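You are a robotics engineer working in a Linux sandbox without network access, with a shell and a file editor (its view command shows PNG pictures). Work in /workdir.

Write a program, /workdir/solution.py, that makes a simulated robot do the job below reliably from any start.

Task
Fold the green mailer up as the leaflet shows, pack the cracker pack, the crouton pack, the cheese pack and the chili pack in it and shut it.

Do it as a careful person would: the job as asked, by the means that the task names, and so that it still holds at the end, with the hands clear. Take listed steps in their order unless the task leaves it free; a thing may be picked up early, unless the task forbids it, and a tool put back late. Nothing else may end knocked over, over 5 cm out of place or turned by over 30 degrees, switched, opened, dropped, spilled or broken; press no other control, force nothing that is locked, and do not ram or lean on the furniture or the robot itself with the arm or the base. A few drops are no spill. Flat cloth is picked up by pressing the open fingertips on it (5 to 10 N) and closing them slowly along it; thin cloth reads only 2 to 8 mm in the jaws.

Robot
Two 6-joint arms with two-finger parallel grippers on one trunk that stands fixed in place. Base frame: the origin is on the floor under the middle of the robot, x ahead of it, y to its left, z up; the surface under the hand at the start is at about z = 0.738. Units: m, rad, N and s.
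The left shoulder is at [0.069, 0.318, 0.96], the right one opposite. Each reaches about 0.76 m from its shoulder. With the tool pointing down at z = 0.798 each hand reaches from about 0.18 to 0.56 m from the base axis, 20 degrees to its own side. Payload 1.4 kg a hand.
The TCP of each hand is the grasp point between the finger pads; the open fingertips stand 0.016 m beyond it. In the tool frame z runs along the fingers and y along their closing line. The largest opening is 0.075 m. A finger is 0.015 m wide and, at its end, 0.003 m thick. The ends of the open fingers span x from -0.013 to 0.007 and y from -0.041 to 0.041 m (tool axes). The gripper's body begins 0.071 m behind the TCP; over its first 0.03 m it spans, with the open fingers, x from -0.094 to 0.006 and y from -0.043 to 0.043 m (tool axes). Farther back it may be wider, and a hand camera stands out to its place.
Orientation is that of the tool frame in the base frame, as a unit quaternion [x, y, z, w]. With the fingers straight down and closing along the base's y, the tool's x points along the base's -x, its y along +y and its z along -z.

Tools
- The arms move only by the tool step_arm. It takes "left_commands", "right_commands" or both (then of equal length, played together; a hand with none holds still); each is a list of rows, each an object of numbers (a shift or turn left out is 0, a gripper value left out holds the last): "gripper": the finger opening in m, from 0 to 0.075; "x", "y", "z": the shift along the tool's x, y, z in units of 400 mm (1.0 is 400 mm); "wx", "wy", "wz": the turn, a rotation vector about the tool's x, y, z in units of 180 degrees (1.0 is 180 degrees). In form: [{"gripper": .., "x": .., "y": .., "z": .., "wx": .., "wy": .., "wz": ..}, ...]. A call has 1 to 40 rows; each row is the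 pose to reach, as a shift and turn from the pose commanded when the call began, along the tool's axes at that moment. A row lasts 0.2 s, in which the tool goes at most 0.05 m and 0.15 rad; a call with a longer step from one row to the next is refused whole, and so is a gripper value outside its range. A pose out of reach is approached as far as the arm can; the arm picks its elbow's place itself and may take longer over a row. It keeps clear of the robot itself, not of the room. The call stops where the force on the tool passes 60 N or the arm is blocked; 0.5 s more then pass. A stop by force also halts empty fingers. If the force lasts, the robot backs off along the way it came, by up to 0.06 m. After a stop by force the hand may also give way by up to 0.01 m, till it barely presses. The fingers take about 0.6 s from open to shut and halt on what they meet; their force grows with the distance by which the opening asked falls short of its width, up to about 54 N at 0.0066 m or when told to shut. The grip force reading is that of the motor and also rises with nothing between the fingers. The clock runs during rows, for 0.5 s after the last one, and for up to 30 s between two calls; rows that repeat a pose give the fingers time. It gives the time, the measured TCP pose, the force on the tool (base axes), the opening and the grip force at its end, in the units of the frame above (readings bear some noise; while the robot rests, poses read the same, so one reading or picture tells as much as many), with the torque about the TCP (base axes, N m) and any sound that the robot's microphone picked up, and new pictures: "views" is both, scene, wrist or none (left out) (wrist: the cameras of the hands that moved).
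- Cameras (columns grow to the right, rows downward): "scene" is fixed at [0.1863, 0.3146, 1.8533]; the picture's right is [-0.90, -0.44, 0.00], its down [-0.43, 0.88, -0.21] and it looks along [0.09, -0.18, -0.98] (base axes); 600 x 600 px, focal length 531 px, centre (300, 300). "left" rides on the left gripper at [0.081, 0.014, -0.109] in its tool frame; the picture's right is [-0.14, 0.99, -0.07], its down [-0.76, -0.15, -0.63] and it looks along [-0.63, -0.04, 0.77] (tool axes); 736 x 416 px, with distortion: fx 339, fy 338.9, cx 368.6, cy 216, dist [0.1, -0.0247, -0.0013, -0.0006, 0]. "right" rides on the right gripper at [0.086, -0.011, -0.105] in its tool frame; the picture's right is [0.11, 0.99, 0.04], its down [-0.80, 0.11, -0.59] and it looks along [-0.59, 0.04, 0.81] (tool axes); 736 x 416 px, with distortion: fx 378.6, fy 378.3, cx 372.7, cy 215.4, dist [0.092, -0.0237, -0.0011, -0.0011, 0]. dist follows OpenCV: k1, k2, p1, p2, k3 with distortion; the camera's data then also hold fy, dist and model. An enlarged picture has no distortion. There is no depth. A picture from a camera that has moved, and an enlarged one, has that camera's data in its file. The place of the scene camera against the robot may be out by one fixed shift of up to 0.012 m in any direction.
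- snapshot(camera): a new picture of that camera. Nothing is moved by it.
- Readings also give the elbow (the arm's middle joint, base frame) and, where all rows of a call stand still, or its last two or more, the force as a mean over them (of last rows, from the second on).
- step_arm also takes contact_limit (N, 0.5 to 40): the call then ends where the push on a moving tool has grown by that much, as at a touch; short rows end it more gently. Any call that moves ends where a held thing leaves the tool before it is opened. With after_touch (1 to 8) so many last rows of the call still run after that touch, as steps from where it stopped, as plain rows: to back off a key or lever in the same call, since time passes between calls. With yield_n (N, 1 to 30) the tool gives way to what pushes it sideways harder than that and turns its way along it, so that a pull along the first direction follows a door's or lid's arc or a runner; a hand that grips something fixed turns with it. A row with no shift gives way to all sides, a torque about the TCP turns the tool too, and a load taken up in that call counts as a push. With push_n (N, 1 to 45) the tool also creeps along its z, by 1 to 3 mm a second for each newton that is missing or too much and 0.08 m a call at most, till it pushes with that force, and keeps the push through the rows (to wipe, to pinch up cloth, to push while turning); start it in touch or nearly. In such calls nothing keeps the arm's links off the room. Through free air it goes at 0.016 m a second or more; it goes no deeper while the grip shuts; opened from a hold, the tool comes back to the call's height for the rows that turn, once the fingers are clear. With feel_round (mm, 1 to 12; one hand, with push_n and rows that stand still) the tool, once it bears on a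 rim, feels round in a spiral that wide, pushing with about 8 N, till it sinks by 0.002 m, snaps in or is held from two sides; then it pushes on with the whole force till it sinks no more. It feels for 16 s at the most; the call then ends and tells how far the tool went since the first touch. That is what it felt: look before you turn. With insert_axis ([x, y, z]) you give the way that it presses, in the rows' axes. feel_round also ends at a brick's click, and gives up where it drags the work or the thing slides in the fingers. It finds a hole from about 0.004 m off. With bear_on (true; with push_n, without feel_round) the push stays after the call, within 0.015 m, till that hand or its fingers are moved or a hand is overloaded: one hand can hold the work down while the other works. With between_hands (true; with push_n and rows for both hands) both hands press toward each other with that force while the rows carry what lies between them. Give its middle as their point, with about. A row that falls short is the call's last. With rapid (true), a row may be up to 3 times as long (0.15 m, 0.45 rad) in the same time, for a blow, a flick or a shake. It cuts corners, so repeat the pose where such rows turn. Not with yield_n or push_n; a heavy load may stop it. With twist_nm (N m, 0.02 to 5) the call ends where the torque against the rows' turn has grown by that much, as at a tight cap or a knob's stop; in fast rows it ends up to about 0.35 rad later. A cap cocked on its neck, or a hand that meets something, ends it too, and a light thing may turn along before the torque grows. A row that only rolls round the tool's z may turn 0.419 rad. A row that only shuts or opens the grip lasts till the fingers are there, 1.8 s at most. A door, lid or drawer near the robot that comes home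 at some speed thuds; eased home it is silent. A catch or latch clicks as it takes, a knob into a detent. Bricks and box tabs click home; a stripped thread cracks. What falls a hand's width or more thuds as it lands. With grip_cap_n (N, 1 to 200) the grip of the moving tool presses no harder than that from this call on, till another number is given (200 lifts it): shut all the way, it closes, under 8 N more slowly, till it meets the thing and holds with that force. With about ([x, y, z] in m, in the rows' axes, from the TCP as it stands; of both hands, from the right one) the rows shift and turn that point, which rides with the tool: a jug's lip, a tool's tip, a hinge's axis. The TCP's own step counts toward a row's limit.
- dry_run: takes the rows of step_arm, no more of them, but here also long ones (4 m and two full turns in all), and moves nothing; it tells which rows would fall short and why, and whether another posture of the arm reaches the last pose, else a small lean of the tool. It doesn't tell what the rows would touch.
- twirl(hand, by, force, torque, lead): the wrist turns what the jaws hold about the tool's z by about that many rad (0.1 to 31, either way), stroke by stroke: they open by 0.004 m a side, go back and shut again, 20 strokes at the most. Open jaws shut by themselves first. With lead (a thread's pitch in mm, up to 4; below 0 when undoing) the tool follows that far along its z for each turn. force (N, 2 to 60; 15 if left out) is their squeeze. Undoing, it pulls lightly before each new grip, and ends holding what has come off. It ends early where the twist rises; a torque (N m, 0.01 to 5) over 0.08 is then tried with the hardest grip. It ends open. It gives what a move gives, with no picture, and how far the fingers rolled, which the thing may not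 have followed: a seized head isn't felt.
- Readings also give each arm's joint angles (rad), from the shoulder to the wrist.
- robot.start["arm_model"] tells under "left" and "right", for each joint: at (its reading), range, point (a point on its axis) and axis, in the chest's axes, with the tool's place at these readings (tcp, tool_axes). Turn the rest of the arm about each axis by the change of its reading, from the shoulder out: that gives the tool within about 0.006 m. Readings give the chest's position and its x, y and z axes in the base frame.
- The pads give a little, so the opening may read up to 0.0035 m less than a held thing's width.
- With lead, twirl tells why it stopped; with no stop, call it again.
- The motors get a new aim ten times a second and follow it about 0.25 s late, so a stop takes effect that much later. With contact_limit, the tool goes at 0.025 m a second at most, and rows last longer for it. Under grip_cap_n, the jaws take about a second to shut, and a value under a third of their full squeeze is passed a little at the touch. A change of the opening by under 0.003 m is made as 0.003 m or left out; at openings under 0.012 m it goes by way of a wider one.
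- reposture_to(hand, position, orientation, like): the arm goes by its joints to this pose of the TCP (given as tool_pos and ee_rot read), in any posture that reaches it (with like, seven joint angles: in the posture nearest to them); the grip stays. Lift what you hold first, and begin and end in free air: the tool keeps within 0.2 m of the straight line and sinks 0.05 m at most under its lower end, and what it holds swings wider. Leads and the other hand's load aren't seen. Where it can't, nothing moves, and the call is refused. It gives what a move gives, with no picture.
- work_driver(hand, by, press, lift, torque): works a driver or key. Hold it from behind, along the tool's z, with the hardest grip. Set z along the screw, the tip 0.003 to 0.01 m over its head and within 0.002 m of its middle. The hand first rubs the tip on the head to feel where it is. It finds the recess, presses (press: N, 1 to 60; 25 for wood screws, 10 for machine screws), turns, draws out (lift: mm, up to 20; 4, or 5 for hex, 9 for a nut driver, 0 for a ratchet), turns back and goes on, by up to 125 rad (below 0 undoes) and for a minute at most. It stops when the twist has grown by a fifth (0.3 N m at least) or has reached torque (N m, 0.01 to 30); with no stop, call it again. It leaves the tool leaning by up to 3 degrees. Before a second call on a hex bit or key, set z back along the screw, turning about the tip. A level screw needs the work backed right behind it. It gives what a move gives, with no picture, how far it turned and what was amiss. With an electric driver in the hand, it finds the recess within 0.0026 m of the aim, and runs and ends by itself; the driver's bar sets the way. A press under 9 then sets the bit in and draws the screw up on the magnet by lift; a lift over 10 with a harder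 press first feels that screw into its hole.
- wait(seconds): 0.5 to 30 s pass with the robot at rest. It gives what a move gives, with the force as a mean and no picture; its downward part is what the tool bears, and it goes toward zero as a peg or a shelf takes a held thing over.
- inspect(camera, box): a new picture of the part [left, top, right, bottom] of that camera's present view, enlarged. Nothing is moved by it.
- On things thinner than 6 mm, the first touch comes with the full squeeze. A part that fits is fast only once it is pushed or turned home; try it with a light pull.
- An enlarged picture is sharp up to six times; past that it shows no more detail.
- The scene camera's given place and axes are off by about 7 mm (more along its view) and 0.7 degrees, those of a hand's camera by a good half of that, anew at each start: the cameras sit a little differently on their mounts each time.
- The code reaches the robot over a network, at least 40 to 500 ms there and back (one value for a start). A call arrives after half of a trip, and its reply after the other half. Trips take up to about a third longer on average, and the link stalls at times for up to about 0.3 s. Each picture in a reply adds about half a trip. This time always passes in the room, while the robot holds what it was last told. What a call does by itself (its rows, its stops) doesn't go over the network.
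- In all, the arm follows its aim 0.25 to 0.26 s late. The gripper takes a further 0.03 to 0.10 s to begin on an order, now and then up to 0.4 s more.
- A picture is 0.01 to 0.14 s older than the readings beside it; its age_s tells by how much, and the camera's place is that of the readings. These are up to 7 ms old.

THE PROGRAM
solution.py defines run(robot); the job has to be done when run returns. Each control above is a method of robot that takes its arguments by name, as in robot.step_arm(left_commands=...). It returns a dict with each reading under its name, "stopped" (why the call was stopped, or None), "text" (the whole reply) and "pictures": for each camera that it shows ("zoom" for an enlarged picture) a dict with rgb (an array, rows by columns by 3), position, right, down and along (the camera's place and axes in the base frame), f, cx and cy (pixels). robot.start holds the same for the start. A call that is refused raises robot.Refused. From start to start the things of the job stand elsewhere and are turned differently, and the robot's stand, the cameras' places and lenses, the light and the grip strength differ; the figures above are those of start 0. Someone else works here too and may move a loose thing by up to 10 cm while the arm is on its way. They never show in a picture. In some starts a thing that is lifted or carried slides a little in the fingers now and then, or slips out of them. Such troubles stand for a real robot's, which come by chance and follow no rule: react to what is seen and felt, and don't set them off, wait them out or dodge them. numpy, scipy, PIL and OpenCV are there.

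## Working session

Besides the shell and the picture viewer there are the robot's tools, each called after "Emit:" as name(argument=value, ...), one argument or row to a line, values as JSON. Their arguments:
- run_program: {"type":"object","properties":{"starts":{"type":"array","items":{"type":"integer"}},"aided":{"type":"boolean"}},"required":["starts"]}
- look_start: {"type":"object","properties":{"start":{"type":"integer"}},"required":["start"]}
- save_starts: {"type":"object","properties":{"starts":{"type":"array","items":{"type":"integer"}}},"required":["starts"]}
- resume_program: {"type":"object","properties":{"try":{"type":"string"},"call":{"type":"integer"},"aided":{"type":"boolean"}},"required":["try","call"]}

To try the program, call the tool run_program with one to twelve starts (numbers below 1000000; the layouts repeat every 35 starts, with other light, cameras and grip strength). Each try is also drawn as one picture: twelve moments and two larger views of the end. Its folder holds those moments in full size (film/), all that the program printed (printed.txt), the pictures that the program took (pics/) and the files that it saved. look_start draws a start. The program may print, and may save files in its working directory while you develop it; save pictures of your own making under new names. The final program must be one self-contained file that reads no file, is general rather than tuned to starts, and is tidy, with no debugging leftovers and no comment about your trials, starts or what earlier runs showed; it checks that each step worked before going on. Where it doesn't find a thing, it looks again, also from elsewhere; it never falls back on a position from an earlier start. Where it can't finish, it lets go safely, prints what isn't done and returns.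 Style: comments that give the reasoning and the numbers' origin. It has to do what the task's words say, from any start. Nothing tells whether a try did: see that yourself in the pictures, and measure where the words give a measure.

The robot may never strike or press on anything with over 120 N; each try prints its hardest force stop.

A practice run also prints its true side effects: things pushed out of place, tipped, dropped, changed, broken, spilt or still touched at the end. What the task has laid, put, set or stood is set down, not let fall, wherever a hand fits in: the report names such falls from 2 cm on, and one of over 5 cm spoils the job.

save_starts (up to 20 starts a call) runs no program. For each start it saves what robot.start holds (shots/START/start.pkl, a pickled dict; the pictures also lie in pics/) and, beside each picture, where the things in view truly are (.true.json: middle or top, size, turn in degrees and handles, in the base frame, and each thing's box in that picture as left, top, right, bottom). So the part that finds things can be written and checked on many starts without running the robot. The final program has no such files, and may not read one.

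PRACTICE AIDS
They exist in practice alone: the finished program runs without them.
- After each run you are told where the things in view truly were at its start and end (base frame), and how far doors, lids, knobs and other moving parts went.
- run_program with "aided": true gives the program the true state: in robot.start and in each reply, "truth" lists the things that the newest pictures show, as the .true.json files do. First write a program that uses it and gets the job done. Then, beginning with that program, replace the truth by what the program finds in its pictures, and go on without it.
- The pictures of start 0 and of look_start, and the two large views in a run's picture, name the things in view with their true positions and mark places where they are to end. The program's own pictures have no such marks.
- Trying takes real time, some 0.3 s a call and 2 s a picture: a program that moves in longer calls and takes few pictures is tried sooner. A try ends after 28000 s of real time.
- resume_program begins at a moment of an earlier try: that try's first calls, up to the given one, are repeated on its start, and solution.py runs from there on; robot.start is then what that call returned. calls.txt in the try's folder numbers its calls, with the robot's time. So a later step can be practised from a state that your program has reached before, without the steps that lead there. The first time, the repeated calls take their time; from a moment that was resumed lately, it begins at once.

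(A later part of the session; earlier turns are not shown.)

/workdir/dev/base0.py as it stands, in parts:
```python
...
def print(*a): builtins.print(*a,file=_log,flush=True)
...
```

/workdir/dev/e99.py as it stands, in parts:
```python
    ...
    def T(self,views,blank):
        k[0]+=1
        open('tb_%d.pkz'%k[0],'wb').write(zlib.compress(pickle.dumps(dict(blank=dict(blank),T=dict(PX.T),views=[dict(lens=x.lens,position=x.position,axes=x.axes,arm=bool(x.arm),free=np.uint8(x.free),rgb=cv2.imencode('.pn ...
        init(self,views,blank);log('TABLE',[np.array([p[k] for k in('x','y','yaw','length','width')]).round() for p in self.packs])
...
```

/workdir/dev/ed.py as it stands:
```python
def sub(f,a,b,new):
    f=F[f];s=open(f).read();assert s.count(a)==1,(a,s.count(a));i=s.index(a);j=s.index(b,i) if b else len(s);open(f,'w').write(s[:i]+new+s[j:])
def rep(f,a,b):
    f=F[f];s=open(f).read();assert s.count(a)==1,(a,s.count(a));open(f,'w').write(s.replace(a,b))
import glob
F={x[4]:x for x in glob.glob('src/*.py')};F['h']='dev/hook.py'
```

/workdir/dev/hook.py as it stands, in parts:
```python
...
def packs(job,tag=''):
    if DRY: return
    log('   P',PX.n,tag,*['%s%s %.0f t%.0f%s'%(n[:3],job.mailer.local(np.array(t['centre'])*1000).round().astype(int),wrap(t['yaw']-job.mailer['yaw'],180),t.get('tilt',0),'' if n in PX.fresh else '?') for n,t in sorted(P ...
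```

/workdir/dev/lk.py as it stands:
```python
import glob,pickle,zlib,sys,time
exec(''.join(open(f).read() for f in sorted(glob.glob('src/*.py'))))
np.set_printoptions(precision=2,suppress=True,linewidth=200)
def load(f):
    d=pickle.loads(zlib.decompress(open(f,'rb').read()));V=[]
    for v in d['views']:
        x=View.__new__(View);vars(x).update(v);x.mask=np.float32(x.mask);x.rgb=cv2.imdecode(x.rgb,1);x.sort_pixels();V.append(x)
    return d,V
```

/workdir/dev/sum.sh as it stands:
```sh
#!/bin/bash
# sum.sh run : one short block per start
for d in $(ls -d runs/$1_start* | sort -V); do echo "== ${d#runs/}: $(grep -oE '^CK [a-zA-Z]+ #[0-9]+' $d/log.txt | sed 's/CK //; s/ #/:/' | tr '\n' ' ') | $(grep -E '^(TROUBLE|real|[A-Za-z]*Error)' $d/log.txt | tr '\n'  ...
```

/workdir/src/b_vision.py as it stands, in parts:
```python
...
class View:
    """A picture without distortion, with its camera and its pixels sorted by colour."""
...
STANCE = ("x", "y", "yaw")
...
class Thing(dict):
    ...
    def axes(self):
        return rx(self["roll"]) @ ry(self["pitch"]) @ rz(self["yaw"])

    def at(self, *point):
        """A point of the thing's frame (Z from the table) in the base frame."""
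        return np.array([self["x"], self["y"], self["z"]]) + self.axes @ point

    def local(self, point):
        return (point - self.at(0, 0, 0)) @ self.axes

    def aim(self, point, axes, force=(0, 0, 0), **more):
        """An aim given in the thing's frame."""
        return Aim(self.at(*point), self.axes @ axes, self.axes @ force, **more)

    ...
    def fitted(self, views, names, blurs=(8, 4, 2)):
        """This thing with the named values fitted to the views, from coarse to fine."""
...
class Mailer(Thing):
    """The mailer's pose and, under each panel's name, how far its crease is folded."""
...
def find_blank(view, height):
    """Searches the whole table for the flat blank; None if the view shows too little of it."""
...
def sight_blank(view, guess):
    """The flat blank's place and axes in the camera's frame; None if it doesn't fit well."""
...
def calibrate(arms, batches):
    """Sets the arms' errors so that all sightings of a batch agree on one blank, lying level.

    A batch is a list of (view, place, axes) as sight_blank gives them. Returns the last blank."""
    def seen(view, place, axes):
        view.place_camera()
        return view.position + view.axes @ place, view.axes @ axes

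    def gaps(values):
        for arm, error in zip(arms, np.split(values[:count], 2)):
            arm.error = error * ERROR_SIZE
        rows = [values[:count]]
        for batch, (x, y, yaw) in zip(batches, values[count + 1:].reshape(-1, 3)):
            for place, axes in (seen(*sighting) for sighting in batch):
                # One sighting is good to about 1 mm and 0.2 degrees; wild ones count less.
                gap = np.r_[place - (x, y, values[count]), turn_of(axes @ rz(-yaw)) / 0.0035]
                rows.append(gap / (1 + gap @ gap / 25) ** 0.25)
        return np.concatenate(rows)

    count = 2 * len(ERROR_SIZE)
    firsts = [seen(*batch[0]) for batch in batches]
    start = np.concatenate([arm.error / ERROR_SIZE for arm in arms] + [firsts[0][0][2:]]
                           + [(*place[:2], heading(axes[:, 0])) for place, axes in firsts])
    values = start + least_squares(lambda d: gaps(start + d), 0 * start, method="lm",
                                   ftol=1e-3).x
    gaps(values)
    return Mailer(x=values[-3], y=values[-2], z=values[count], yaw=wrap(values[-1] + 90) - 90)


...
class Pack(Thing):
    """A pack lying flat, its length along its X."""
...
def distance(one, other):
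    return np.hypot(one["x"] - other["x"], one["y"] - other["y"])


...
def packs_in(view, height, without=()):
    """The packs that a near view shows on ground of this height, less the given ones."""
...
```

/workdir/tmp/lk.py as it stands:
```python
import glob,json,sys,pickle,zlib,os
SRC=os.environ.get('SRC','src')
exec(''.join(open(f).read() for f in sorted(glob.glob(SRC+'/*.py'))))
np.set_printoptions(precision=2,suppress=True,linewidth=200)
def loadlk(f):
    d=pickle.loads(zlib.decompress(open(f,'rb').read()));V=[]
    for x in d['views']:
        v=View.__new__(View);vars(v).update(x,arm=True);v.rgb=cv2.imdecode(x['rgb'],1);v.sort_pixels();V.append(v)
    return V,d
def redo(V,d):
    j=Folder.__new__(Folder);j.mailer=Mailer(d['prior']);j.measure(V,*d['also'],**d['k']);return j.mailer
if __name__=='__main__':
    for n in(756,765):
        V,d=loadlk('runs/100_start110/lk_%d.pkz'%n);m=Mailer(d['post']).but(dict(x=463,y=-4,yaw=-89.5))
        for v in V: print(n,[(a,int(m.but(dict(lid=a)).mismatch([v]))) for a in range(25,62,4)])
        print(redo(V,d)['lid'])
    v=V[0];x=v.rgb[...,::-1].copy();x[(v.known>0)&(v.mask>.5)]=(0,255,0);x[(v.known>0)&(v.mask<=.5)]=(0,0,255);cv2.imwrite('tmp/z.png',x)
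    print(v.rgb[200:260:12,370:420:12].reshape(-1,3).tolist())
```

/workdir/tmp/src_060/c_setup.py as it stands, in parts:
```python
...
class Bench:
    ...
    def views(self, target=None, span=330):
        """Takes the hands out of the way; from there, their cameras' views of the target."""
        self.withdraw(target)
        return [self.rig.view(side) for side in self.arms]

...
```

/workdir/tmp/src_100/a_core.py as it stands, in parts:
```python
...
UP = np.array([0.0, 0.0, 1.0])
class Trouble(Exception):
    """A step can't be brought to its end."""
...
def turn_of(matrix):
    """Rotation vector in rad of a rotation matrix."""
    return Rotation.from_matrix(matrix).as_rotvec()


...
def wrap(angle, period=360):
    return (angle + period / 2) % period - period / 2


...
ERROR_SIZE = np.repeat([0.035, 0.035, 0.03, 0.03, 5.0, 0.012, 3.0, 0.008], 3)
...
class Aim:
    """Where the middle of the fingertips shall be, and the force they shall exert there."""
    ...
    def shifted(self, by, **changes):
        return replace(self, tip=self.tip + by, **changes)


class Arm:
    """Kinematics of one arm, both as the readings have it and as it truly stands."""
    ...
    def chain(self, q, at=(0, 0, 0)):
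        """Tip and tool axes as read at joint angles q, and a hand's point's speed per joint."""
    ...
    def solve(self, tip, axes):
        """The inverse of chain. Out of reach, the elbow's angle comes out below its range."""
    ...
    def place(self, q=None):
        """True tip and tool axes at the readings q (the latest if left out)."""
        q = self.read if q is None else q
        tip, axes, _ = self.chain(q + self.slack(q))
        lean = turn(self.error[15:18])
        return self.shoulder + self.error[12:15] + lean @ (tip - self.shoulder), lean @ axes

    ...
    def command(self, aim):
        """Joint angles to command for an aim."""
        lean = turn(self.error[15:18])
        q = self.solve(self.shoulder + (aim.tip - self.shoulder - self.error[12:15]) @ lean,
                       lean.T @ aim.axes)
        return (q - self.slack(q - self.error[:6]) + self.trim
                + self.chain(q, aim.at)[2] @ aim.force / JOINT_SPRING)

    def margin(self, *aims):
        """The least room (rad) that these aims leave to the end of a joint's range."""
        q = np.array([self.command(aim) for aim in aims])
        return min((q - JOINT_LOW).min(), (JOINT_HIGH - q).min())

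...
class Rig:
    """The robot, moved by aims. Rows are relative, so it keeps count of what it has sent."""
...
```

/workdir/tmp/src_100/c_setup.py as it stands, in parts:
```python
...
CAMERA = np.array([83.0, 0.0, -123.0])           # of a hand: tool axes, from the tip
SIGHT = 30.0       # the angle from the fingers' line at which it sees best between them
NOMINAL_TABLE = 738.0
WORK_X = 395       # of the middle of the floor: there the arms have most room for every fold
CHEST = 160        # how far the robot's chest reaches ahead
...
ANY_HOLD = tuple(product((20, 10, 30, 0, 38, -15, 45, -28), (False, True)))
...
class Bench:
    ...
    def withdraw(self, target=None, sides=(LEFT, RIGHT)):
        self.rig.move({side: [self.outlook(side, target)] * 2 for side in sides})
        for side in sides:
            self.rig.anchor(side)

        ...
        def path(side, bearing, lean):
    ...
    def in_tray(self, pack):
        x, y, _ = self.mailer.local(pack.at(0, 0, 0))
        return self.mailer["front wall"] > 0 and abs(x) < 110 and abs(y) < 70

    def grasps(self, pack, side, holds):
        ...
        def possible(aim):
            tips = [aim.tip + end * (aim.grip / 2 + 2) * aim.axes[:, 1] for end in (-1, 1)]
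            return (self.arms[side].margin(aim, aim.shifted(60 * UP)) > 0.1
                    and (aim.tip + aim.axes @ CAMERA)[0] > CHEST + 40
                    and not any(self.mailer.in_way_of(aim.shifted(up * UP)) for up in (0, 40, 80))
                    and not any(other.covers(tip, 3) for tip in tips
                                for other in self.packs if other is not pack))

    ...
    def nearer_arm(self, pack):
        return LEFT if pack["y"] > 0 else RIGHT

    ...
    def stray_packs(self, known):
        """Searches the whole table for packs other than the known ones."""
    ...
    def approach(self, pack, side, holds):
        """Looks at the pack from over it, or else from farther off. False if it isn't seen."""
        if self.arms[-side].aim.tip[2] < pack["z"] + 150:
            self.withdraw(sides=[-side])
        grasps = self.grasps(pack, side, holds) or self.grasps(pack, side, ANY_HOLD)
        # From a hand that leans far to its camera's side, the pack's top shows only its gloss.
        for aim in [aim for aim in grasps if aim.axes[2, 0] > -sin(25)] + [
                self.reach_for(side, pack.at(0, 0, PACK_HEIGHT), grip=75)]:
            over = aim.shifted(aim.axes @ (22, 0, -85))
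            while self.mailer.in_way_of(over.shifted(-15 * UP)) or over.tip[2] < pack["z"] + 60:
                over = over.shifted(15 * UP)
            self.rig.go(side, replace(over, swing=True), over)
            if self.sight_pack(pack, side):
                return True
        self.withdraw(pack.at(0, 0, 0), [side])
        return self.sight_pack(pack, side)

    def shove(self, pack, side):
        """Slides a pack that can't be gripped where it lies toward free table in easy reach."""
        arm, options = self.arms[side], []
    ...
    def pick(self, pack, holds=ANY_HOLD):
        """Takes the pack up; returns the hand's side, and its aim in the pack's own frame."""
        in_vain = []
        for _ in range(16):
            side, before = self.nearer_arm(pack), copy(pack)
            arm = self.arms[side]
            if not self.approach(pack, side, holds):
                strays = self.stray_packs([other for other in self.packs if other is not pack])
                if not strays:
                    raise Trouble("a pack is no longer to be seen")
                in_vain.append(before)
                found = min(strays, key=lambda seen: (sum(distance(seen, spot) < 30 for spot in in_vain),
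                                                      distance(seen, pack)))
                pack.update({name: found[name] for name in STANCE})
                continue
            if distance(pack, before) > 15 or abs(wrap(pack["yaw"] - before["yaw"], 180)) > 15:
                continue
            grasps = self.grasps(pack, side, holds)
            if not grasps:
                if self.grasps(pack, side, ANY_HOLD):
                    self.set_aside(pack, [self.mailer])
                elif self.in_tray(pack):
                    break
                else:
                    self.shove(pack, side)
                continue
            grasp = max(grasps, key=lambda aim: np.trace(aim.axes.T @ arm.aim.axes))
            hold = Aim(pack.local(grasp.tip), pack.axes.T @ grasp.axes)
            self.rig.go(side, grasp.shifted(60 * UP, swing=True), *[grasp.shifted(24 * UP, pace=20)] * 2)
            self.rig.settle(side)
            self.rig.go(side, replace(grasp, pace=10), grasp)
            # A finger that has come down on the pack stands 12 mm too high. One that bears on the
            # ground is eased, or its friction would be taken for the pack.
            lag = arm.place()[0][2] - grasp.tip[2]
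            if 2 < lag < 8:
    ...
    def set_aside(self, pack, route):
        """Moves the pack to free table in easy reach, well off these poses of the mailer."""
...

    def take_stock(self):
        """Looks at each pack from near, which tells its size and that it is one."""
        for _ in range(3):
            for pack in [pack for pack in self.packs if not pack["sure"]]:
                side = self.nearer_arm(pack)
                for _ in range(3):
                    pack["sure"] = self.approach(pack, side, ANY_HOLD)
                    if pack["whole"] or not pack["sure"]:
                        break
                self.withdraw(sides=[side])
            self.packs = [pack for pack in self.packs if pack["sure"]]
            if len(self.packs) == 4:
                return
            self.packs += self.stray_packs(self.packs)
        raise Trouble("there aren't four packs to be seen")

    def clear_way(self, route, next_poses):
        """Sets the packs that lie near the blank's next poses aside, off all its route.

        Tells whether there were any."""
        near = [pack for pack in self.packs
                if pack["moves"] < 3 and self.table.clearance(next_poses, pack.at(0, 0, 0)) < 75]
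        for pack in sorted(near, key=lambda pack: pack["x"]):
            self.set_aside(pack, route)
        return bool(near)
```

View /workdir/tmp/z.png

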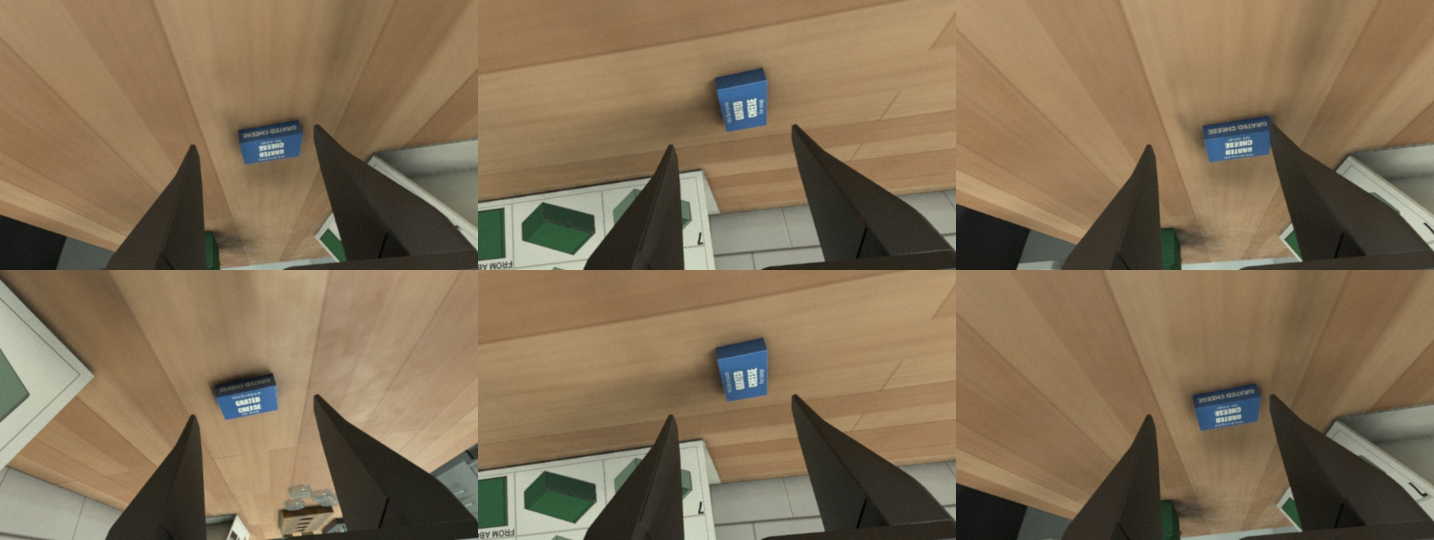

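```bash
cd /workdir && cat > tmp/t46.py <<'E'
import sys,time;sys.path.insert(0,'tmp')
from lk import *
np.set_printoptions(precision=1)
for r in sorted(glob.glob('runs/100_*')):
    if not os.path.exists(r+'/ck_survey.pkl'): continue
    n,d=pickle.load(open(r+'/ck_survey.pkl','rb'));T=pickle.loads(zlib.decompress(open(r+'/tb_1.pkz','rb').read()))['T']
    m=Mailer(d['mailer'][2]);t=T['green mailer'];M=Mailer(x=t['centre'][0]*1000,y=t['centre'][1]*1000,z=m['z'],yaw=t['yaw'])
    o=''
    for p in d['packs']:
        p=Pack(p[2]);w=M.at(*m.local(p.at(0,0,0)))
        k=min((k for k in T if k.endswith('pack')),key=lambda k:np.linalg.norm(np.array(T[k]['centre'][:2])*1000-w[:2]))
        e=w[:2]-np.array(T[k]['centre'][:2])*1000;s=sorted(np.array(T[k]['size'])*1000)
        o+=' %s(%3.0f %3.0f|%2.0f %2.0f)'%(k[:3],*e,p['length']-s[2],p['width']-s[1])
    print(r[14:].ljust(3),'|e| %.1f %.1f'%tuple(np.linalg.norm(d['arms'][s][2]['error']/ERROR_SIZE) for s in(-1,1)),o)
for c in('survey','laid'):
    n,d=pickle.load(open('runs/100_start114/ck_%s.pkl'%c,'rb'))
    for s in(-1,1): print(d['arms'][s][2]['error']/ERROR_SIZE)
E
python3 tmp/t46.py; tail -5 runs/100_start118/calls.txt | cut -c1-200
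```

```text
106 |e| 4.0 3.0  che( -0   9| 0  1) cro(  0   3|-0  1) chi(  5   3| 0  1) cra(  4   2| 2  2)
109 |e| 2.8 3.7  cra(  4   5| 4  1) che( -3   2|-1 -2) chi( -2  -2|-1  1) cro(  4   9| 5  3)
110 |e| 2.8 4.0  chi( -1   5| 0 -0) cra( -1   6| 3 -1) che(  1  -8|-1 -2) cro(  6  -6| 2  1)
111 |e| 2.5 4.8  cra(  4   5| 3 -0) che(  5   2|-1 -3) chi( -2  -6|-0  2) cro( -4  -1| 1  1)
112 |e| 2.8 2.6  cra( -3   1| 2  2) che(  1  -4| 3  2) cro( -1  -1| 1  0) chi( -3  -4|-1  1)
114 |e| 6.1 2.6  che(  1   6|-4 -1) cra( -6   3| 3  3) cro(  1   0| 2  1) chi( -0  -1| 0  1)
115 |e| 4.2 4.2  che( -0   1|-1  0) cra(  0   3| 1  1) cro(  6  -2| 4  2) chi(  1  -2| 0 -1)
117 |e| 3.0 3.8  cro(  3  -6| 5  3) cra(  5  -3| 3  3) che(  2  -5| 0  0) chi(  0  -5|-1  1)
122 |e| 3.9 3.2  cro(  5   0| 1  0) chi(  2   1| 1  1) cra(  1  -1| 1  2) che( -1  -7| 0 -0)
123 |e| 3.8 3.1  cra(  0   1| 3  2) cro(  2   0|-5  2) che(  2   0| 0 -2) chi(  2   1| 1  1)
85  |e| 2.5 2.7  chi(  1   3| 1  0) che(  2   1|-1  0) cra(  5  -2| 3  2) cro( -1  -2| 2  1)
[ 1.2 -0.2  0.1  3.5 -0.8  0.6  0.   0.8  0.2 -0.3  1.3  0.1  0.5 -0.9 -0.2  1.  -0.3  0.4 -1.3 -0.3  4.  -0.1  0.4  0.2]
[ 1.1  0.3 -0.1 -0.2  0.4 -0.3  0.   0.3 -0.3  0.9  0.3  0.5 -0.5  0.9  0.2 -0.1 -1.   0.4  0.3 -0.8 -0.2  0.4 -0.9  0.2]
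[ 1.  -0.  -0.1  3.8 -0.8  0.5  0.   0.7  0.3 -0.   1.3  0.   0.5 -0.5 -0.3  1.  -0.9  0.3 -1.5 -0.3  4.6 -0.   0.4  0.2]
[ 1.1  0.3 -0.1 -0.3  0.3 -0.2  0.   0.3 -0.   1.6  0.4  0.8 -0.5  0.5  0.3 -0.1 -1.4  0.4  0.1 -0.8  0.1  0.3 -0.8  0.2]
35 56.1 s step_arm
36 56.2 s snapshot
37 59.5 s step_arm
38 59.6 s snapshot
39 62.8 s step_arm
```

```bash
cd /workdir && cat > tmp/off.py <<'E'
import sys,time;sys.path.insert(0,'tmp')
from lk import *
def pics(r,name): return sorted(glob.glob(r+'/pics/*_%s.png'%name),key=lambda f:int(f.split('/')[-1].split('_')[0]))
def cam(f):
    j=json.load(open(f[:-4]+'.json'));return j,1000*np.array(j['position']),Rotation.from_matrix(np.array([j['right'],j['down'],j['along']]).T).as_matrix()
def viewer(r,side,ck='tray'):
    n,d=pickle.load(open(r+'/ck_%s.pkl'%ck,'rb'));a=Arm(side);s=d['arms'][side][2];a.error=s['error'];a.width=75
    tip,ax,_=a.chain(s['read']);want=tip+ax@CAMERA;ray=ax@(-.6,0,.8)
    k=sum(1 for l in open(r+'/calls.txt') if l.split() and l.split()[0].isdigit() and int(l.split()[0])<=n and 'snapshot' in l)
    allp=sorted(glob.glob(r+'/pics/*.png'),key=lambda f:int(f.split('/')[-1].split('_')[0]))[:k+3]
    f=[f for f in allp if a.name in f][-1];_,p,R=cam(f);rel=((p-tip)@ax,ax.T@R)
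    def view(f):
        j,p,R=cam(f);ax=R@rel[1].T;a.read=a.solve(p-ax@rel[0],ax);j['rgb']=cv2.imread(f)[...,::-1];return View(j,a)
    return view,Mailer(d['mailer'][2]),a,rel
if __name__=='__main__':
    r='runs/100_start114';view,m,a,rel=viewer(r,-1);print(rel[0])
    for f in pics(r,'left')[-16:-8]:
        v=view(f);print(f[-12:],np.degrees(a.read).round(),[np.array([p[k] for k in('x','y','yaw','length','width')]).round() for z in(0,-8) for p in packs_in(v,m['z']+z)])
E
python3 tmp/off.py
```

```text
[  89.79    4.27 -124.72]
686_left.png [ 21.  77.  21.  78.  21. 104.] [array([578., 417., 186.,  57.,  37.]), array([581., 405., 187.,  60.,  41.])]
688_left.png [12. 43. 82. 28.  4.  5.] [array([559., 430.,   8.,  53.,  39.]), array([568., 432.,   7.,  57.,  42.])]
690_left.png [ 20.  76.  24.  79.  21. 104.] [array([575., 417., 187.,  52.,  37.]), array([578., 405., 187.,  55.,  41.])]
692_left.png [  3.  77.  16.  80. -18. -92.] [array([578., 432.,   9.,  56.,  36.]), array([577., 442.,   8.,  59.,  40.])]
694_left.png [13. 44. 80. 29.  5.  6.] [array([559., 433.,   9.,  53.,  39.]), array([567., 434.,   8.,  57.,  41.])]
696_left.png [ 21.  78.  20.  78.  21. 103.] [array([578., 418., 189.,  57.,  37.]), array([581., 406., 189.,  60.,  41.])]
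698_left.png [12. 43. 82. 28.  4.  4.] [array([559., 430.,   8.,  53.,  39.]), array([568., 432.,   8.,  57.,  41.])]
700_left.png [ 20.  77.  20.  78.  21. 104.] [array([578., 417., 187.,  57.,  37.]), array([581., 406., 187.,  61.,  42.])]
```

Emit:
save_starts(
  starts=[118],
)

```text
shots/118: start.pkl, pics/000_scene.true.json, pics/000_right.true.json, pics/000_left.true.json
```

```bash
cd /workdir && cat > tmp/t47.py <<'E'
import sys,time;sys.path.insert(0,'tmp')
from off import *
np.set_printoptions(precision=1)
r='runs/100_start118';st=pickle.load(open('shots/118/start.pkl','rb'))
class R: start=st
g=Rig(R);views=[]
for side,a in g.arms.items():
    tip,ax,_=a.chain(a.read);F=pics(r,a.name);_,p,Rm=cam(F[0]);rel=((p-tip)@ax,ax.T@Rm)
    for f in F[1:]:
        j,p,Rm=cam(f);ax=Rm@rel[1].T;a.read=a.solve(p-ax@rel[0],ax);j['rgb']=cv2.imread(f)[...,::-1];views.append(View(j,a))
f=pics(r,'scene')[1];j=cam(f)[0];j['rgb']=cv2.imread(f)[...,::-1];v=View(j);m=find_blank(v,738).fitted([v],STANCE);print(m)
for _ in range(2):
    S=[(v,sight_blank(v,m)) for v in views];batch=[(v,*s) for v,s in S if s];m=calibrate(list(g.arms.values()),[batch]);print(len(batch),{k:round(float(x),1) for k,x in m.items()})
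    print(np.array([np.linalg.norm(m.local(v.position+v.axes@p)) for v,p,_ in batch]))
for a in g.arms.values():
    print(a.error/ERROR_SIZE);t,ax=a.place();t0,ax0,_=a.chain(a.read);print(t-t0,np.degrees(np.linalg.norm(turn_of(ax.T@ax0))))
E
python3 tmp/t47.py
```

```text
{'x': np.float64(470.4220588559676), 'y': np.float64(191.74762258784247), 'z': np.float64(738.0), 'yaw': np.float64(-83.25397679917465)}
16 {'x': 478.8, 'y': 220.2, 'z': 742.1, 'yaw': -85.1}
[ 0.7  1.7  2.   2.6  1.7  2.7  1.4  2.8  1.4  1.5  0.7  2.3  2.7 39.6  2.7 12.4]
16 {'x': 476.9, 'y': 216.8, 'z': 744.6, 'yaw': -85.5}
[0.8 1.4 2.  1.9 1.7 2.6 1.7 2.7 1.  1.7 0.9 1.4 2.2 0.6 1.5 0.9]
[-0.4  0.2  0.6 -3.4  0.7  0.6 -0.   0.9 -0.1  0.7  0.4  0.1 -0.3 -0.5  0.7  0.3 -1.1 -0.1 -0.8 -0.3 -1.8  0.1  0.4  0.2]
[ 20.9 -16.6   2.9] 6.337420038135958
[-1.   0.3  0.3  0.7  0.2  2.1 -0.   0.5 -0.6  0.1 -0.3  0.4  0.3  0.5 -0.7 -0.4 -1.9 -0.3 -2.3  1.3  2.4  0.5 -0.1  0.1]
[-0.9 -7.4 -7. ] 6.61985089194893
```

```bash
cd /workdir && cat > tmp/e.py <<'E'
exec(open('dev/ed.py').read())
rep('b','''    count = 2 * len(ERROR_SIZE)
''','''    count, commands = 2 * len(ERROR_SIZE), [arm.command(arm.aim) - arm.trim for arm in arms]
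''')
rep('b','''    gaps(values)
    return Mailer(''','''    gaps(values)
    for arm, q in zip(arms, commands):          # the same command now stands for another aim
        arm.aim = Aim(*arm.place(q), grip=arm.aim.grip)
    return Mailer(''')
sub('c','    def take_stock(self):','    def clear_way(','''    def take_stock(self):
        """Looks from near at what seem to be packs, which tells whether they are, and their sizes.

        The nearest to the mailer come first, so that the hands keep off the other things."""
        sure = []
        for _ in range(3):
            for pack in sorted(self.packs[len(sure):], key=partial(distance, self.mailer)):
                side = self.nearer_arm(pack)
                for _ in range(3):
                    seen = self.approach(pack, side, ANY_HOLD)
                    if pack["whole"] or not seen:
                        break
                self.withdraw(sides=[side])
                sure += [pack] * seen
                if len(sure) == 4:
                    self.packs = sure
                    return
            self.packs = sure + self.stray_packs(sure)
        raise Trouble("there aren't four packs to be seen")

''')
rep('c','''            return (self.arms[side].margin(aim, aim.shifted(60 * UP)) > 0.1
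''','''            return (self.arms[side].margin(aim, aim.shifted(60 * UP), aim.shifted(aim.axes @ PEEK)) > 0.1
''')
rep('c','over = aim.shifted(aim.axes @ (22, 0, -85))','over = aim.shifted(aim.axes @ PEEK)')
rep('c','''NOMINAL_TABLE = 738.0
''','''PEEK = (22, 0, -85)                              # from a grip to where it sees all that is gripped
NOMINAL_TABLE = 738.0
''')
rep('c','''            if distance(pack, before) > 15 or abs(wrap(pack["yaw"] - before["yaw"], 180)) > 15:
                continue
            grasps = self.grasps(pack, side, holds)
            if not grasps:
                if self.grasps(pack, side, ANY_HOLD):
                    self.set_aside(pack, [self.mailer])
                elif self.in_tray(pack):
                    break
                else:
                    self.shove(pack, side)
                continue
''','''            grasps = self.grasps(pack, side, holds)
            if not grasps and self.grasps(pack, side, ANY_HOLD):
                self.set_aside(pack, [self.mailer])
                continue
            # Seen from right over the grip, the arm's errors cancel; so it looks up to three times.
            moved = distance(pack, before) > 15 or abs(wrap(pack["yaw"] - before["yaw"], 180)) > 15
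            looks = (looks + 1) % 3 * moved
            if looks:
                continue
            if not grasps:
                if self.in_tray(pack):
                    break
                self.shove(pack, side)
                continue
''')
rep('c','''        in_vain = []
''','''        in_vain, looks = [], 0
''')
E
python3 tmp/e.py; grep -n '"sure"' src/*.py; cat dev/dry3.py | head -60; bash dev/sum.sh 100 2>&1 | cut -c1-200 | head -30
```

```text
"""dry3.py x 'code': dry-run code on the sources, the mailer at x"""
import glob,sys,os
src=''.join(open(f).read() for f in sorted(glob.glob('src/*.py')));lib=open('dev/drylib.py').read().replace('cc[0]<205','cc[0]<225')
exec(src);exec(lib)
Rig=DryRig
SEQ={}
def look(self,sides=(LEFT,RIGHT),target=None,also=(),earlier=(),**r):
    for n in r:
        n=n.replace('_',' ')
        if SEQ.get(n): self.mailer[n]=SEQ[n].pop(0)
    self.withdraw(target,sides);return []
Folder.look=look;Folder.measure=lambda *a,**k:[];DryRig.view=lambda *a:None;Packer.held_off=lambda *a:0;Packer.covers_floor=Folder.pinch=Bench.sight_pack=Bench.holds=lambda *a:True
def new(x=380,y=0,yaw=-90,**k):
    global job
    job=Job(Fake());job.fakew=0;job.table=Table.__new__(Table);job.table.ahead=np.array([1.,0,0]);job.table.edge=x-85;job.mailer.update(x=x,y=y,yaw=yaw);job.mailer.update({n.replace('_',' '):v for n,v in k.items()});job.rig.quiet=True;job.withdraw();job.rig.quiet=False;return job
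TRAY={n:90 for n in PANELS if n not in('floor','lid','tuck flap') and 'wing' not in n}
exec(sys.argv[1] if len(sys.argv)>1 else sys.stdin.read())
== 100_start85: survey:65 laid:193 beL:226 beR:260 fw:326 feL:348 feR:372 lsL:396 lsR:420 lw:481 tray:503 packed:755 shut:856  | real 2543 cpu 60 MB 319 
 272 (left hand): the held thing left the tool; the commanded pose is ;
== 100_start106: survey:65 laid:185 beL:218 beR:253 fw:293 feL:317 feR:342 lsL:367 lsR:389 lw:459 tray:483 packed:656 shut:754  | real 2179 cpu 61 MB 318 
 LIMIT 704 right 2  go;
== 100_start109: survey:77 laid:234 beL:285 beR:328 fw:370 feL:393 feR:419 lsL:443 lsR:467 lw:532 tray:555 packed:741 shut:846  | real 2233 cpu 66 MB 326 

== 100_start110: survey:65 laid:233 beL:267 beR:297 fw:340 feL:364 feR:387 lsL:410 lsR:433 lw:496 tray:518 packed:734  | TROUBLE the mailer won't be gripped real 1962 cpu 61 MB 338 

== 100_start111: survey:101 laid:231 beL:267 beR:303 fw:359 feL:384 feR:409 lsL:433 lsR:459 lw:522 tray:543 packed:722 shut:818  | real 2217 cpu 67 MB 323 
 LIMIT 188 left 2  go;
== 100_start112: survey:65 laid:215 beL:249 beR:282 fw:339 feL:364 feR:388 lsL:412 lsR:450 lw:511 tray:532 packed:769 shut:876  | real 2200 cpu 61 MB 318 
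 LIMIT 108 right 2  go;
== 100_start114: survey:65 laid:236 beL:268 beR:301 fw:343 feL:369 feR:394 lsL:417 lsR:445 lw:511 tray:532  | TROUBLE a pack won't be picked up real 1650 cpu 54 MB 339 
 LIMIT 629 left 0  go; LIMIT 633 left 0  go; LIMIT 635 left 0  go; LIMIT 639 left 0  go; LIMIT 643 left 0  go; LIMIT 647 left 0  go;
== 100_start115: survey:65 laid:226 beL:260 beR:293 fw:336 feL:361 feR:387 lsL:411 lsR:434 lw:497 tray:518 packed:749 shut:855  | real 2235 cpu 60 MB 323 

== 100_start117: survey:65 laid:244 beL:280 beR:315 fw:362 feL:385 feR:407 lsL:433 lsR:458 lw:522 tray:545 packed:716 shut:831  | real 2181 cpu 63 MB 317 

== 100_start118:  | TROUBLE an arm has no smooth way to where it is needed real 77 cpu 13 MB 217 

== 100_start122: survey:72 laid:397 beL:490 beR:522 fw:567 feL:590 feR:613 lsL:650 lsR:674 lw:742 tray:763 packed:945 shut:1053  | real 2971 cpu 80 MB 332 
 LIMIT 69 right 0  go; LIMIT 177 left 2  go; LIMIT 216 left 0  go; LIMIT 233 left 2  go; LIMIT 255 left 2  go; LIMIT 297 left 2  go;
== 100_start123: survey:75 laid:253 beL:284 beR:318 fw:373 feL:397 feR:419 lsL:444 lsR:470 lw:531 tray:551 packed:743 shut:835  | real 2351 cpu 62 MB 323 
 LIMIT 186 left 0  go; LIMIT 193 left 2  go;
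```

```bash
cd /workdir && cat dev/sec.sh; K="LOOK|>|pinch" W=150 bash dev/sec.sh 100_85 beR fw; echo; K="LOOK|>" W=130 bash dev/sec.sh 100_122 laid beL;  echo; K="LOOK|>" W=150 bash dev/sec.sh 100_112 lsL lsR; head -12 runs/100_start111/log.txt | cut -c1-150
```

```text
#!/bin/bash
# sec.sh run_start from to : part of a log
sed -n "/CK $2 /,/CK $3 /p" runs/${1/_/_start}/log.txt | sed 's/out of reach, approached as far as the arm can//; s/the commanded pose is now the measured one//' | (if [ -n "$T" ]; then sed -E 's/ (bw|fw|[lr](be|fe|iw|ow|wt))=[-0-9?\/]*//g'; else cat; fi) | (if [ -n "$K" ]; then sed -E "s/ ($K)=[-0-9?\/]*//g"; else cat; fi) | grep -vE "${V:-^REAL}" | cut -c1-${W:-150}
CK beR #260 t=571 est(394.9 4.8 -87.5) d(2.1 -3.8 -2.4 -0.5) tilt0 lbe=92/92 rbe=?/90 
 #264 hold_down:6 r tip[29 -84 1] off[4 -4 -2] w0 F[-0.6 0.1 -19.6] d(4 2 -0) lbe=92 rbe=90
LOOK 0.1s #266 t=582 est(393.6 1.8 -87.6) d(3.4 -0.8 -2.4 -0.4) tilt0 lbe=92/92 rbe=90/90 
 #270 grip:6 l tip[-100 97 34] off[0 1 1] w36 F[0.3 0.2 -1.1] d(1 3 -0) lbe=92
 #271 pinch:3 l tip[-102 96 31] off[-2 0 -2] w2 F[0.2 -0.2 0.6] d(1 3 -0) lbe=91
   > 272 stopped in row 25 (left hand): the held thing left the tool; 
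 #275 restore:7 l tip[-100 5 147] off[0 0 0] w0 F[-0. -0. 0.] d(-1 4 -0) TILT5 fw=5 lbe=90
 #276 move:48 l tip[-100 62 106] off[0 0 1] w0 F[-0.1 -0.4 -0. ] d(-1 4 -0) TILT5 fw=5 lbe=90
 #276 tip_up:13 l tip[-100 62 106] off[0 0 1] w0 F[-0.1 -0.4 -0. ] d(-1 4 -0) TILT5 fw=5 lbe=90
 #278 tip_up:16 l tip[-100 96 35] off[0 0 2] w0 F[-0. -0.1 0.4] d(-0 3 -0) fw=12 lbe=85
LOOK 0.4s #285 t=627 est(393.9 4.1 -87.2) d(3.1 -2.1 -2.4 -0.8) tilt0 fw=12/11 lbe=85/92 rbe=?/90 
 #288 hold_down:6 r tip[30 -81 1] off[5 -1 -2] w0 F[-0.5 -0.3 -19.5] d(2 3 -1) TILT5 fw=5 rbe=90
LOOK 0.2s #290 t=639 est(394.2 0.8 -89.5) d(2.8 1.2 -2.4 1.5) tilt5 fw=5/11 lbe=?/92 rbe=90/90 
 #295 grip:6 l tip[-99 98 36] off[1 2 3] w36 F[0.4 0.4 -2.9] d(-1 3 2) TILT5 fw=5 lbe=85
 #296 pinch:3 l tip[-105 96 33] off[-5 1 0] w2 F[0.8 0.1 -1.2] d(-1 3 2) TILT4 fw=4 lbe=91
 #297 tip_up:13 l tip[-105 59 109] off[-5 1 -2] w2 F[0.7 -0.5 0.6] d(-1 -8 2) TILT34 fw=34 lbe=90 low=2 row=4
 #299 tip_up:16 l tip[-101 96 32] off[-1 1 -1] w2 F[0.4 0.1 -1. ] d(2 -0 -0) TILT3 bw=1 fw=27 lbe=90
 #302 let_go:4 l tip[-101 99 33] off[0 2 1] w25 F[0.4 0.2 -2.4] d(2 -0 -0) lbe=90 rbe=90
LOOK 0.4s #307 t=679 est(389.9 1.7 -89.5) d(4.1 -2.7 -2.4 -0.5) tilt0 fw=27/27 lbe=90/92 rbe=?/90 
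 #311 hold_down:6 r tip[13 2 -2] off[5 -3 -5] w0 F[-0.2 -0.1 -22.7] d(3 4 -1) fw=27 lbe=90 rbe=90
LOOK 0.1s #313 t=693 est(390.0 -0.9 -89.7) d(4.0 -0.1 -2.4 -0.3) tilt0 fw=27/27 lbe=90/92 rbe=90/90 
 #317 fold_over:24 l tip[-34 -21 38] off[6 -3 3] w30 F[-0.8 3.7 -3.5] d(0 4 -0) fw=129 lbe=90 rbe=90
 #318 fold_over:33 l tip[-34 -18 37] off[6 -1 1] w30 F[-0.9 4. -3.7] d(0 4 -0) fw=133 lbe=90 rbe=90
 #319 fold_over:33 l tip[-34 -18 36] off[6 0 1] w30 F[-1.1 4. -3.3] d(0 4 -0) fw=134 lbe=90 rbe=90
 #320 fold_over:33 l tip[-34 -18 36] off[6 0 1] w30 F[-1.1 4.1 -3.4] d(0 4 -0) fw=134 lbe=90 rbe=90
 #321 fold_over:34 l tip[-34 -83 76] off[0 -2 -5] w52 F[-0.8 0. 2. ] d(0 4 -0) fw=78 lbe=90 rbe=90
LOOK 0.3s #323 t=716 est(394.2 -0.4 -88.8) d(-0.2 -0.6 -2.4 -1.2) tilt0 fw=78/76 lbe=90/92 rbe=90/90 
CK fw #326 t=726 est(394.2 -0.4 -88.8) d(-0.2 -0.6 -2.4 -1.2) tilt0 fw=78/76 lbe=90/92 rbe=?/90 

CK laid #397 t=904 est(555.8 71.9 -65.9) d(0.2 9.1 0.1 0.9) tilt0 
   > LIMIT 398 right 0 [ 27.8  80.3  13.8  50.3 -37.3   2.3] go
   > LIMIT 399 right 0 [ 27.9  89.8  13.8  40.7 -37.3   2.4] go
   > LIMIT 400 right 0 [ 28.1  91.2  12.3  40.8 -35.9   2. ] go
   > LIMIT 401 right 0 [ 28.2  91.2  12.3  40.  -35.9   1.4] go
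   > LIMIT 402 right 0 [ 28.4  91.2  12.3  42.2 -35.9   1.2] go
   > LIMIT 403 right 0 [ 28.4  92.2  12.3  41.2 -35.8   1.2] go
 #403 hold_down:6 r tip[-1 -5 1] off[-1 -91 -2] w0 F[0.6 1.1 -20.4] d(-12 8 1) 
LOOK 0.1s #405 t=923 est(557.3 75.0 -65.8) d(0.7 11.0 0.1 0.8) tilt0 
 #411 prise:13 l tip[-132 83 7] off[-2 -3 4] w74 F[0.5 1.2 -4.1] d(-10 5 1) 
   > LIMIT 412 right 5 [ 30.3 101.2  17.3  49.4 -28.2  -0.7] braced
 #412 prise:14 l tip[-107 84 42] off[-6 -2 -7] w74 F[0.4 -0.9 1.5] d(-10 5 1) lbe=10
 #414 fold:8 l tip[-81 -233 245] off[1 0 -2] w74 F[-0.4 -0.3 1.7] d(-10 5 1) lbe=10
LOOK 0.4s #417 t=951 est(557.9 76.0 -65.7) d(0.1 10.0 0.1 0.7) tilt0 lbe=10/9 
 #421 prise:13 l tip[-131 83 7] off[-2 -3 2] w74 F[0.6 1.5 -4.6] d(-9 4 1) lbe=10
   > LIMIT 422 right 0 [ 30.3 101.2  17.3  49.4 -28.1  -0.8] braced
 #422 prise:14 l tip[-113 82 28] off[-11 -4 -12] w74 F[1. -0.5 1.7] d(-9 4 1) lbe=32
 #424 fold:8 l tip[-79 -233 246] off[2 0 -1] w74 F[-0.2 0. 0.4] d(-9 4 1) lbe=14
LOOK 0.4s #427 t=976 est(557.9 76.1 -65.7) d(0.1 9.9 0.1 0.7) tilt0 lbe=14/12 
 #431 fold_over:24 l tip[-66 85 19] off[-2 -1 -2] w0 F[0.8 0.2 -1.2] d(-9 4 1) lbe=160
 #432 fold_over:33 l tip[-66 85 19] off[-2 -1 -3] w0 F[0.5 -0. -0.5] d(-9 4 1) lbe=162
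 #433 fold_over:33 l tip[-66 86 19] off[-2 0 -2] w0 F[0.5 0.1 -0.5] d(-9 4 1) lbe=161
 #434 fold_over:33 l tip[-66 86 19] off[-2 0 -2] w0 F[0.4 0. -0.1] d(-9 4 1) lbe=161
 #435 fold_over:34 l tip[-142 90 74] off[-1 -3 -7] w0 F[-0.7 -1.2 2.7] d(-9 4 1) lbe=95
 #436 fold:8 l tip[-83 -233 245] off[-2 0 -3] w74 F[-0.4 -0.8 3. ] d(-9 4 1) lbe=95
LOOK 0.4s #439 t=1007 est(558.3 76.9 -65.7) d(-0.3 9.1 0.1 0.7) tilt0 lbe=95/96 
   > LIMIT 440 right 2 [ 28.3  80.5  12.3  55.3 -37.6   0.9] go
   > LIMIT 442 right 0 [ 19.2  35.9  90.4  60.8  19.1 118.9] go
 #442 approach:11 r tip[204 -227 78] off[-1 1 1] w75 F[0.6 0.2 -1.3] d(-9 -3 1) 
 #444 pick:28 r tip[246 -256 30] off[1 2 1] w75 F[-0.1 0.3 -1.4] d(-9 -3 1) lbe=95
 #446 pick:30 r tip[244 -260 5] off[0 -2 1] w75 F[0. 0.2 -0.3] d(-9 -3 1) lbe=95
 #447 jaws:1 r tip[244 -259 4] off[-1 -1 0] w54 F[0. -0.1 0.8] d(-9 -3 1) lbe=95
 #448 jaws:1 r tip[244 -259 4] off[0 -1 0] w48 F[0. -0.1 0.7] d(-9 -3 1) lbe=95
 #449 jaws:1 r tip[244 -259 4] off[-1 -1 0] w53 F[0. -0.2 0.9] d(-9 -3 1) lbe=95
 #450 jaws:1 r tip[244 -259 4] off[-1 -1 -1] w49 F[0. -0.4 1.5] d(-9 -3 1) lbe=95
 #451 jaws:1 r tip[244 -259 4] off[0 -1 -1] w53 F[-0.1 -0.3 1.5] d(-9 -3 1) lbe=95
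 #452 jaws:1 r tip[244 -259 4] off[-1 -2 -1] w47 F[-0. -0.3 1.3] d(-9 -3 1) lbe=95
 #453 jaws:1 r tip[244 -259 4] off[-1 -1 -1] w52 F[0. -0.3 1.3] d(-9 -3 1) lbe=95
 #454 jaws:1 r tip[244 -259 4] off[-1 -2 -1] w46 F[-0. -0.3 1.3] d(-9 -3 1) lbe=95
 #455 jaws:1 r tip[244 -259 4] off[-1 -1 -1] w51 F[0. -0.3 1.4] d(-9 -3 1) lbe=95
 #456 jaws:1 r tip[244 -259 4] off[-1 -1 -1] w45 F[-0.1 -0.3 1.6] d(-9 -3 1) lbe=95
 #457 jaws:1 r tip[244 -259 4] off[-1 -1 -1] w50 F[0. -0.3 1.3] d(-9 -3 1) lbe=95
 #458 jaws:1 r tip[244 -259 4] off[-1 -1 -1] w46 F[-0. -0.2 1.2] d(-9 -3 1) lbe=95
 #459 jaws:1 r tip[244 -259 4] off[-1 -1 -1] w50 F[0. -0.3 1.3] d(-9 -3 1) lbe=95
 #460 jaws:1 r tip[244 -259 4] off[-1 -1 -1] w44 F[-0. -0.2 1.2] d(-9 -3 1) lbe=95
 #461 jaws:1 r tip[244 -259 4] off[-1 -1 -1] w49 F[0. -0.3 1.3] d(-9 -3 1) lbe=95
 #462 jaws:1 r tip[244 -259 4] off[-1 -1 -1] w45 F[0.1 -0.3 1.2] d(-9 -3 1) lbe=95
 #463 jaws:1 r tip[244 -259 4] off[-1 -1 -1] w49 F[-0. -0.4 1.5] d(-9 -3 1) lbe=95
 #464 jaws:1 r tip[244 -259 4] off[-1 -1 -1] w44 F[-0. -0.2 1.2] d(-9 -3 1) lbe=95
 #465 carry:5 r tip[244 -262 16] off[-1 -4 -4] w44 F[0. -0.3 2.4] d(-9 -3 1) lbe=95
 #466 carry:5 r tip[380 -204 26] off[-2 -1 1] w44 F[0.3 0.1 -0.2] d(-9 -3 1) lbe=95
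 #467 set_down:6 r tip[381 -204 14] off[-1 0 2] w44 F[0.3 0.3 -0.9] d(-9 -3 1) lbe=95
 #468 set_down:6 r tip[381 -204 10] off[-2 0 2] w44 F[0.4 0.2 -0.7] d(-9 -3 1) lbe=95
 #469 set_down:6 r tip[381 -203 6] off[-2 1 2] w44 F[0.4 0.3 -0.9] d(-9 -3 1) lbe=95
 #470 set_down:6 r tip[382 -203 4] off[0 1 4] w44 F[0.6 0.7 -1.9] d(-9 -3 1) lbe=95
 #471 set_down:6 r tip[382 -202 4] off[0 2 8] w44 F[0.9 1.2 -3.4] d(-9 -3 1) lbe=95
 #472 set_down:9 r tip[376 -198 5] off[-6 5 6] w74 F[1.5 0.3 -2.6] d(-9 -3 1) lbe=95
 #473 set_down:11 r tip[379 -203 28] off[-3 0 -4] w74 F[0.2 -0.5 1.1] d(-9 -3 1) lbe=95
 #474 set_aside:23 r tip[379 -204 89] off[-3 -1 -5] w74 F[-0.2 -1.1 2.9] d(-9 -3 1) lbe=95
LOOK 0.2s #477 t=1091 est(551.3 74.3 -65.6) d(0.7 9.7 0.1 0.6) tilt0 lbe=95/96 
 #481 draw_to:5 l tip[-99 101 34] off[1 0 1] w36 F[0. 0.2 -0.5] d(-9 5 1) lbe=95
 #482 pinch:3 l tip[-101 101 33] off[-1 0 0] w2 F[0.2 0.2 -0.3] d(-9 5 1) lbe=90
 #483 draw_to:9 l tip[-103 102 33] off[-3 1 0] w2 F[0.2 -0.9 1.3] d(-10 7 2) lbe=90
 #484 let_go:4 l tip[-105 102 30] off[-2 0 -3] w25 F[0.2 0.1 0.2] d(-10 7 2) lbe=90
LOOK 0.2s #489 t=1116 est(474.8 2.1 -89.2) d(2.2 7.9 0.1 1.2) tilt0 lbe=90/96 
CK beL #490 t=1119 est(474.8 2.1 -89.2) d(2.2 7.9 0.1 1.2) tilt0 lbe=90/96 

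CK lsL #412 t=732 est(422.6 -0.7 -95.3) d(-11.6 9.7 0.4 1.3) tilt0 fw=80/79 lfe=91/88 lbe=?/90 low=19/18 rfe=92/89 rbe=89/89 
 #416 draw_to:5 l tip[-35 -71 42] off[0 1 1] w36 F[0.1 0.1 -0.4] d(-9 -12 1) fw=80 lbe=89 lfe=91 low=19 rbe=89 rfe=92
 #417 pinch:3 l tip[-35 -72 42] off[0 0 0] w2 F[-0.3 -0.4 0.6] d(-8 -10 1) fw=79 lbe=89 lfe=91 low=19 rbe=89 rfe=92
 #418 draw_to:9 l tip[-35 -71 43] off[0 1 1] w2 F[0.3 0.2 -1. ] d(-7 -9 1) fw=79 lbe=89 lfe=91 low=19 rbe=89 rfe=92
 #419 let_go:4 l tip[-34 -71 43] off[1 0 0] w24 F[-0.4 -0.2 0.9] d(-7 -9 1) fw=79 lbe=89 lfe=91 low=19 rbe=89 rfe=92
LOOK 0.4s #424 t=747 est(399.0 0.7 -90.4) d(-13.0 6.3 0.4 1.4) tilt0 fw=79/77 lfe=91/88 lbe=89/90 low=19/18 rfe=92/89 rbe=?/89 
 #428 hold_down:6 r tip[132 19 1] off[2 -1 -2] w0 F[-0.5 -0.1 -17.5] d(-7 -13 1) fw=79 lfe=91 rbe=89 rfe=92
LOOK 0.1s #430 t=757 est(399.7 -0.5 -90.3) d(-13.7 8.5 0.4 1.3) tilt0 fw=79/77 lfe=91/88 lbe=?/90 low=?/18 rfe=92/89 rbe=89/89 
 #436 grip:6 l tip[-49 -72 38] off[1 0 1] w42 F[1.1 0.9 -2.6] d(-8 -14 1) fw=79 lfe=91 low=19 rbe=89 rfe=92
 #437 pinch:3 l tip[-50 -74 37] off[0 -1 0] w2 F[0.9 1. -1.6] d(-8 -12 0) fw=78 lfe=91 low=19 rbe=89 rfe=92
 #438 grip_wall:8 l tip[-51 -66 39] off[-1 -1 0] w2 F[0.3 0.2 -0.1] d(-8 -12 0) fw=88 lfe=91 low=19 rbe=89 rfe=92
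 #439 tip_up:13 l tip[-23 -66 96] off[1 -1 1] w2 F[0.4 0.7 -2.8] d(-0 -12 0) TILT23 fw=89 lfe=91 low=19 rbe=89 rfe=91 row=23
 #441 tip_up:16 l tip[-49 -63 40] off[1 2 1] w2 F[0.2 0. -0.3] d(-6 -8 1) TILT1 fw=87 lfe=91 low=19 rbe=89 rfe=91 row=19
 #444 let_go:4 l tip[-48 -62 40] off[1 1 1] w26 F[0.2 0.1 -0.3] d(-6 -8 1) fw=80 lbe=89 lfe=91 low=19 rbe=89 rfe=91 row=18
LOOK 0.4s #449 t=790 est(405.8 -1.6 -90.4) d(-13.8 7.6 0.4 1.4) tilt0 fw=80/77 lfe=91/88 lbe=?/90 low=19/18 rfe=91/89 rbe=89/89 row=18/17 
CK lsR #450 t=792 est(405.8 -1.6 -90.4) d(-13.8 7.6 0.4 1.4) tilt0 fw=80/77 lfe=91/88 lbe=?/90 low=19/18 rfe=91/89 rbe=89/89 row=18/17 
 #1 survey:2 l tip[-356 -131 243] off[0 1 1] w75 F[0.1 -0.2 -1.5] d(-224 -40 25) 
 #76 sweep:4 l tip[-304 -49 232] off[0 0 -1] w75 F[-0. 0.1 1.2] d(-2 9 1) 
 #79 sweep:4 l tip[-159 -22 233] off[0 -1 0] w75 F[-0.1 0.1 0.8] d(-2 9 1) 
 #82 sweep:4 l tip[-31 -93 235] off[1 0 1] w75 F[-0.1 -0. -1.2] d(-2 9 1) 
TABLE [array([342., 623.,  41.,  93.,  55.]), array([398., 520., 180.,  65.,  60.]), array([337., -55.,   0.,  65.,  50.]), array([ 435., -128.,   90.
 #89 approach:11 l tip[-360 109 77] off[-2 0 0] w75 F[-0.2 0.7 -1.8] d(-2 9 1) 
 #92 approach:11 l tip[-277 119 79] off[-1 -1 1] w75 F[0.2 0.9 -1.9] d(-2 9 1) 
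 #95 approach:11 r tip[222 -174 77] off[-1 -2 0] w75 F[0.4 -0.5 1.6] d(-2 9 1) 
 #98 approach:11 r tip[396 -89 78] off[1 -1 1] w75 F[-0.2 -0.1 0.3] d(-2 9 1) 
CK survey #101 t=181 est(352.9 218.9 -65.7) d(7.1 5.1 -2.4 0.7) tilt0 
REAL survey 197
table yaw 9 edge 251 leaflet 748 goal 395 0 -90 packs [array([343., 625.,  41.,  81.,  50.]), array([396., 519., 157.,  60.,  40.]), array([338., -58.
```

Emit:
save_starts(
  starts=[111,114],
)

```text
shots/111: start.pkl, pics/000_scene.true.json, pics/000_right.true.json, pics/000_left.true.json
shots/114: start.pkl, pics/000_scene.true.json, pics/000_right.true.json, pics/000_left.true.json
```

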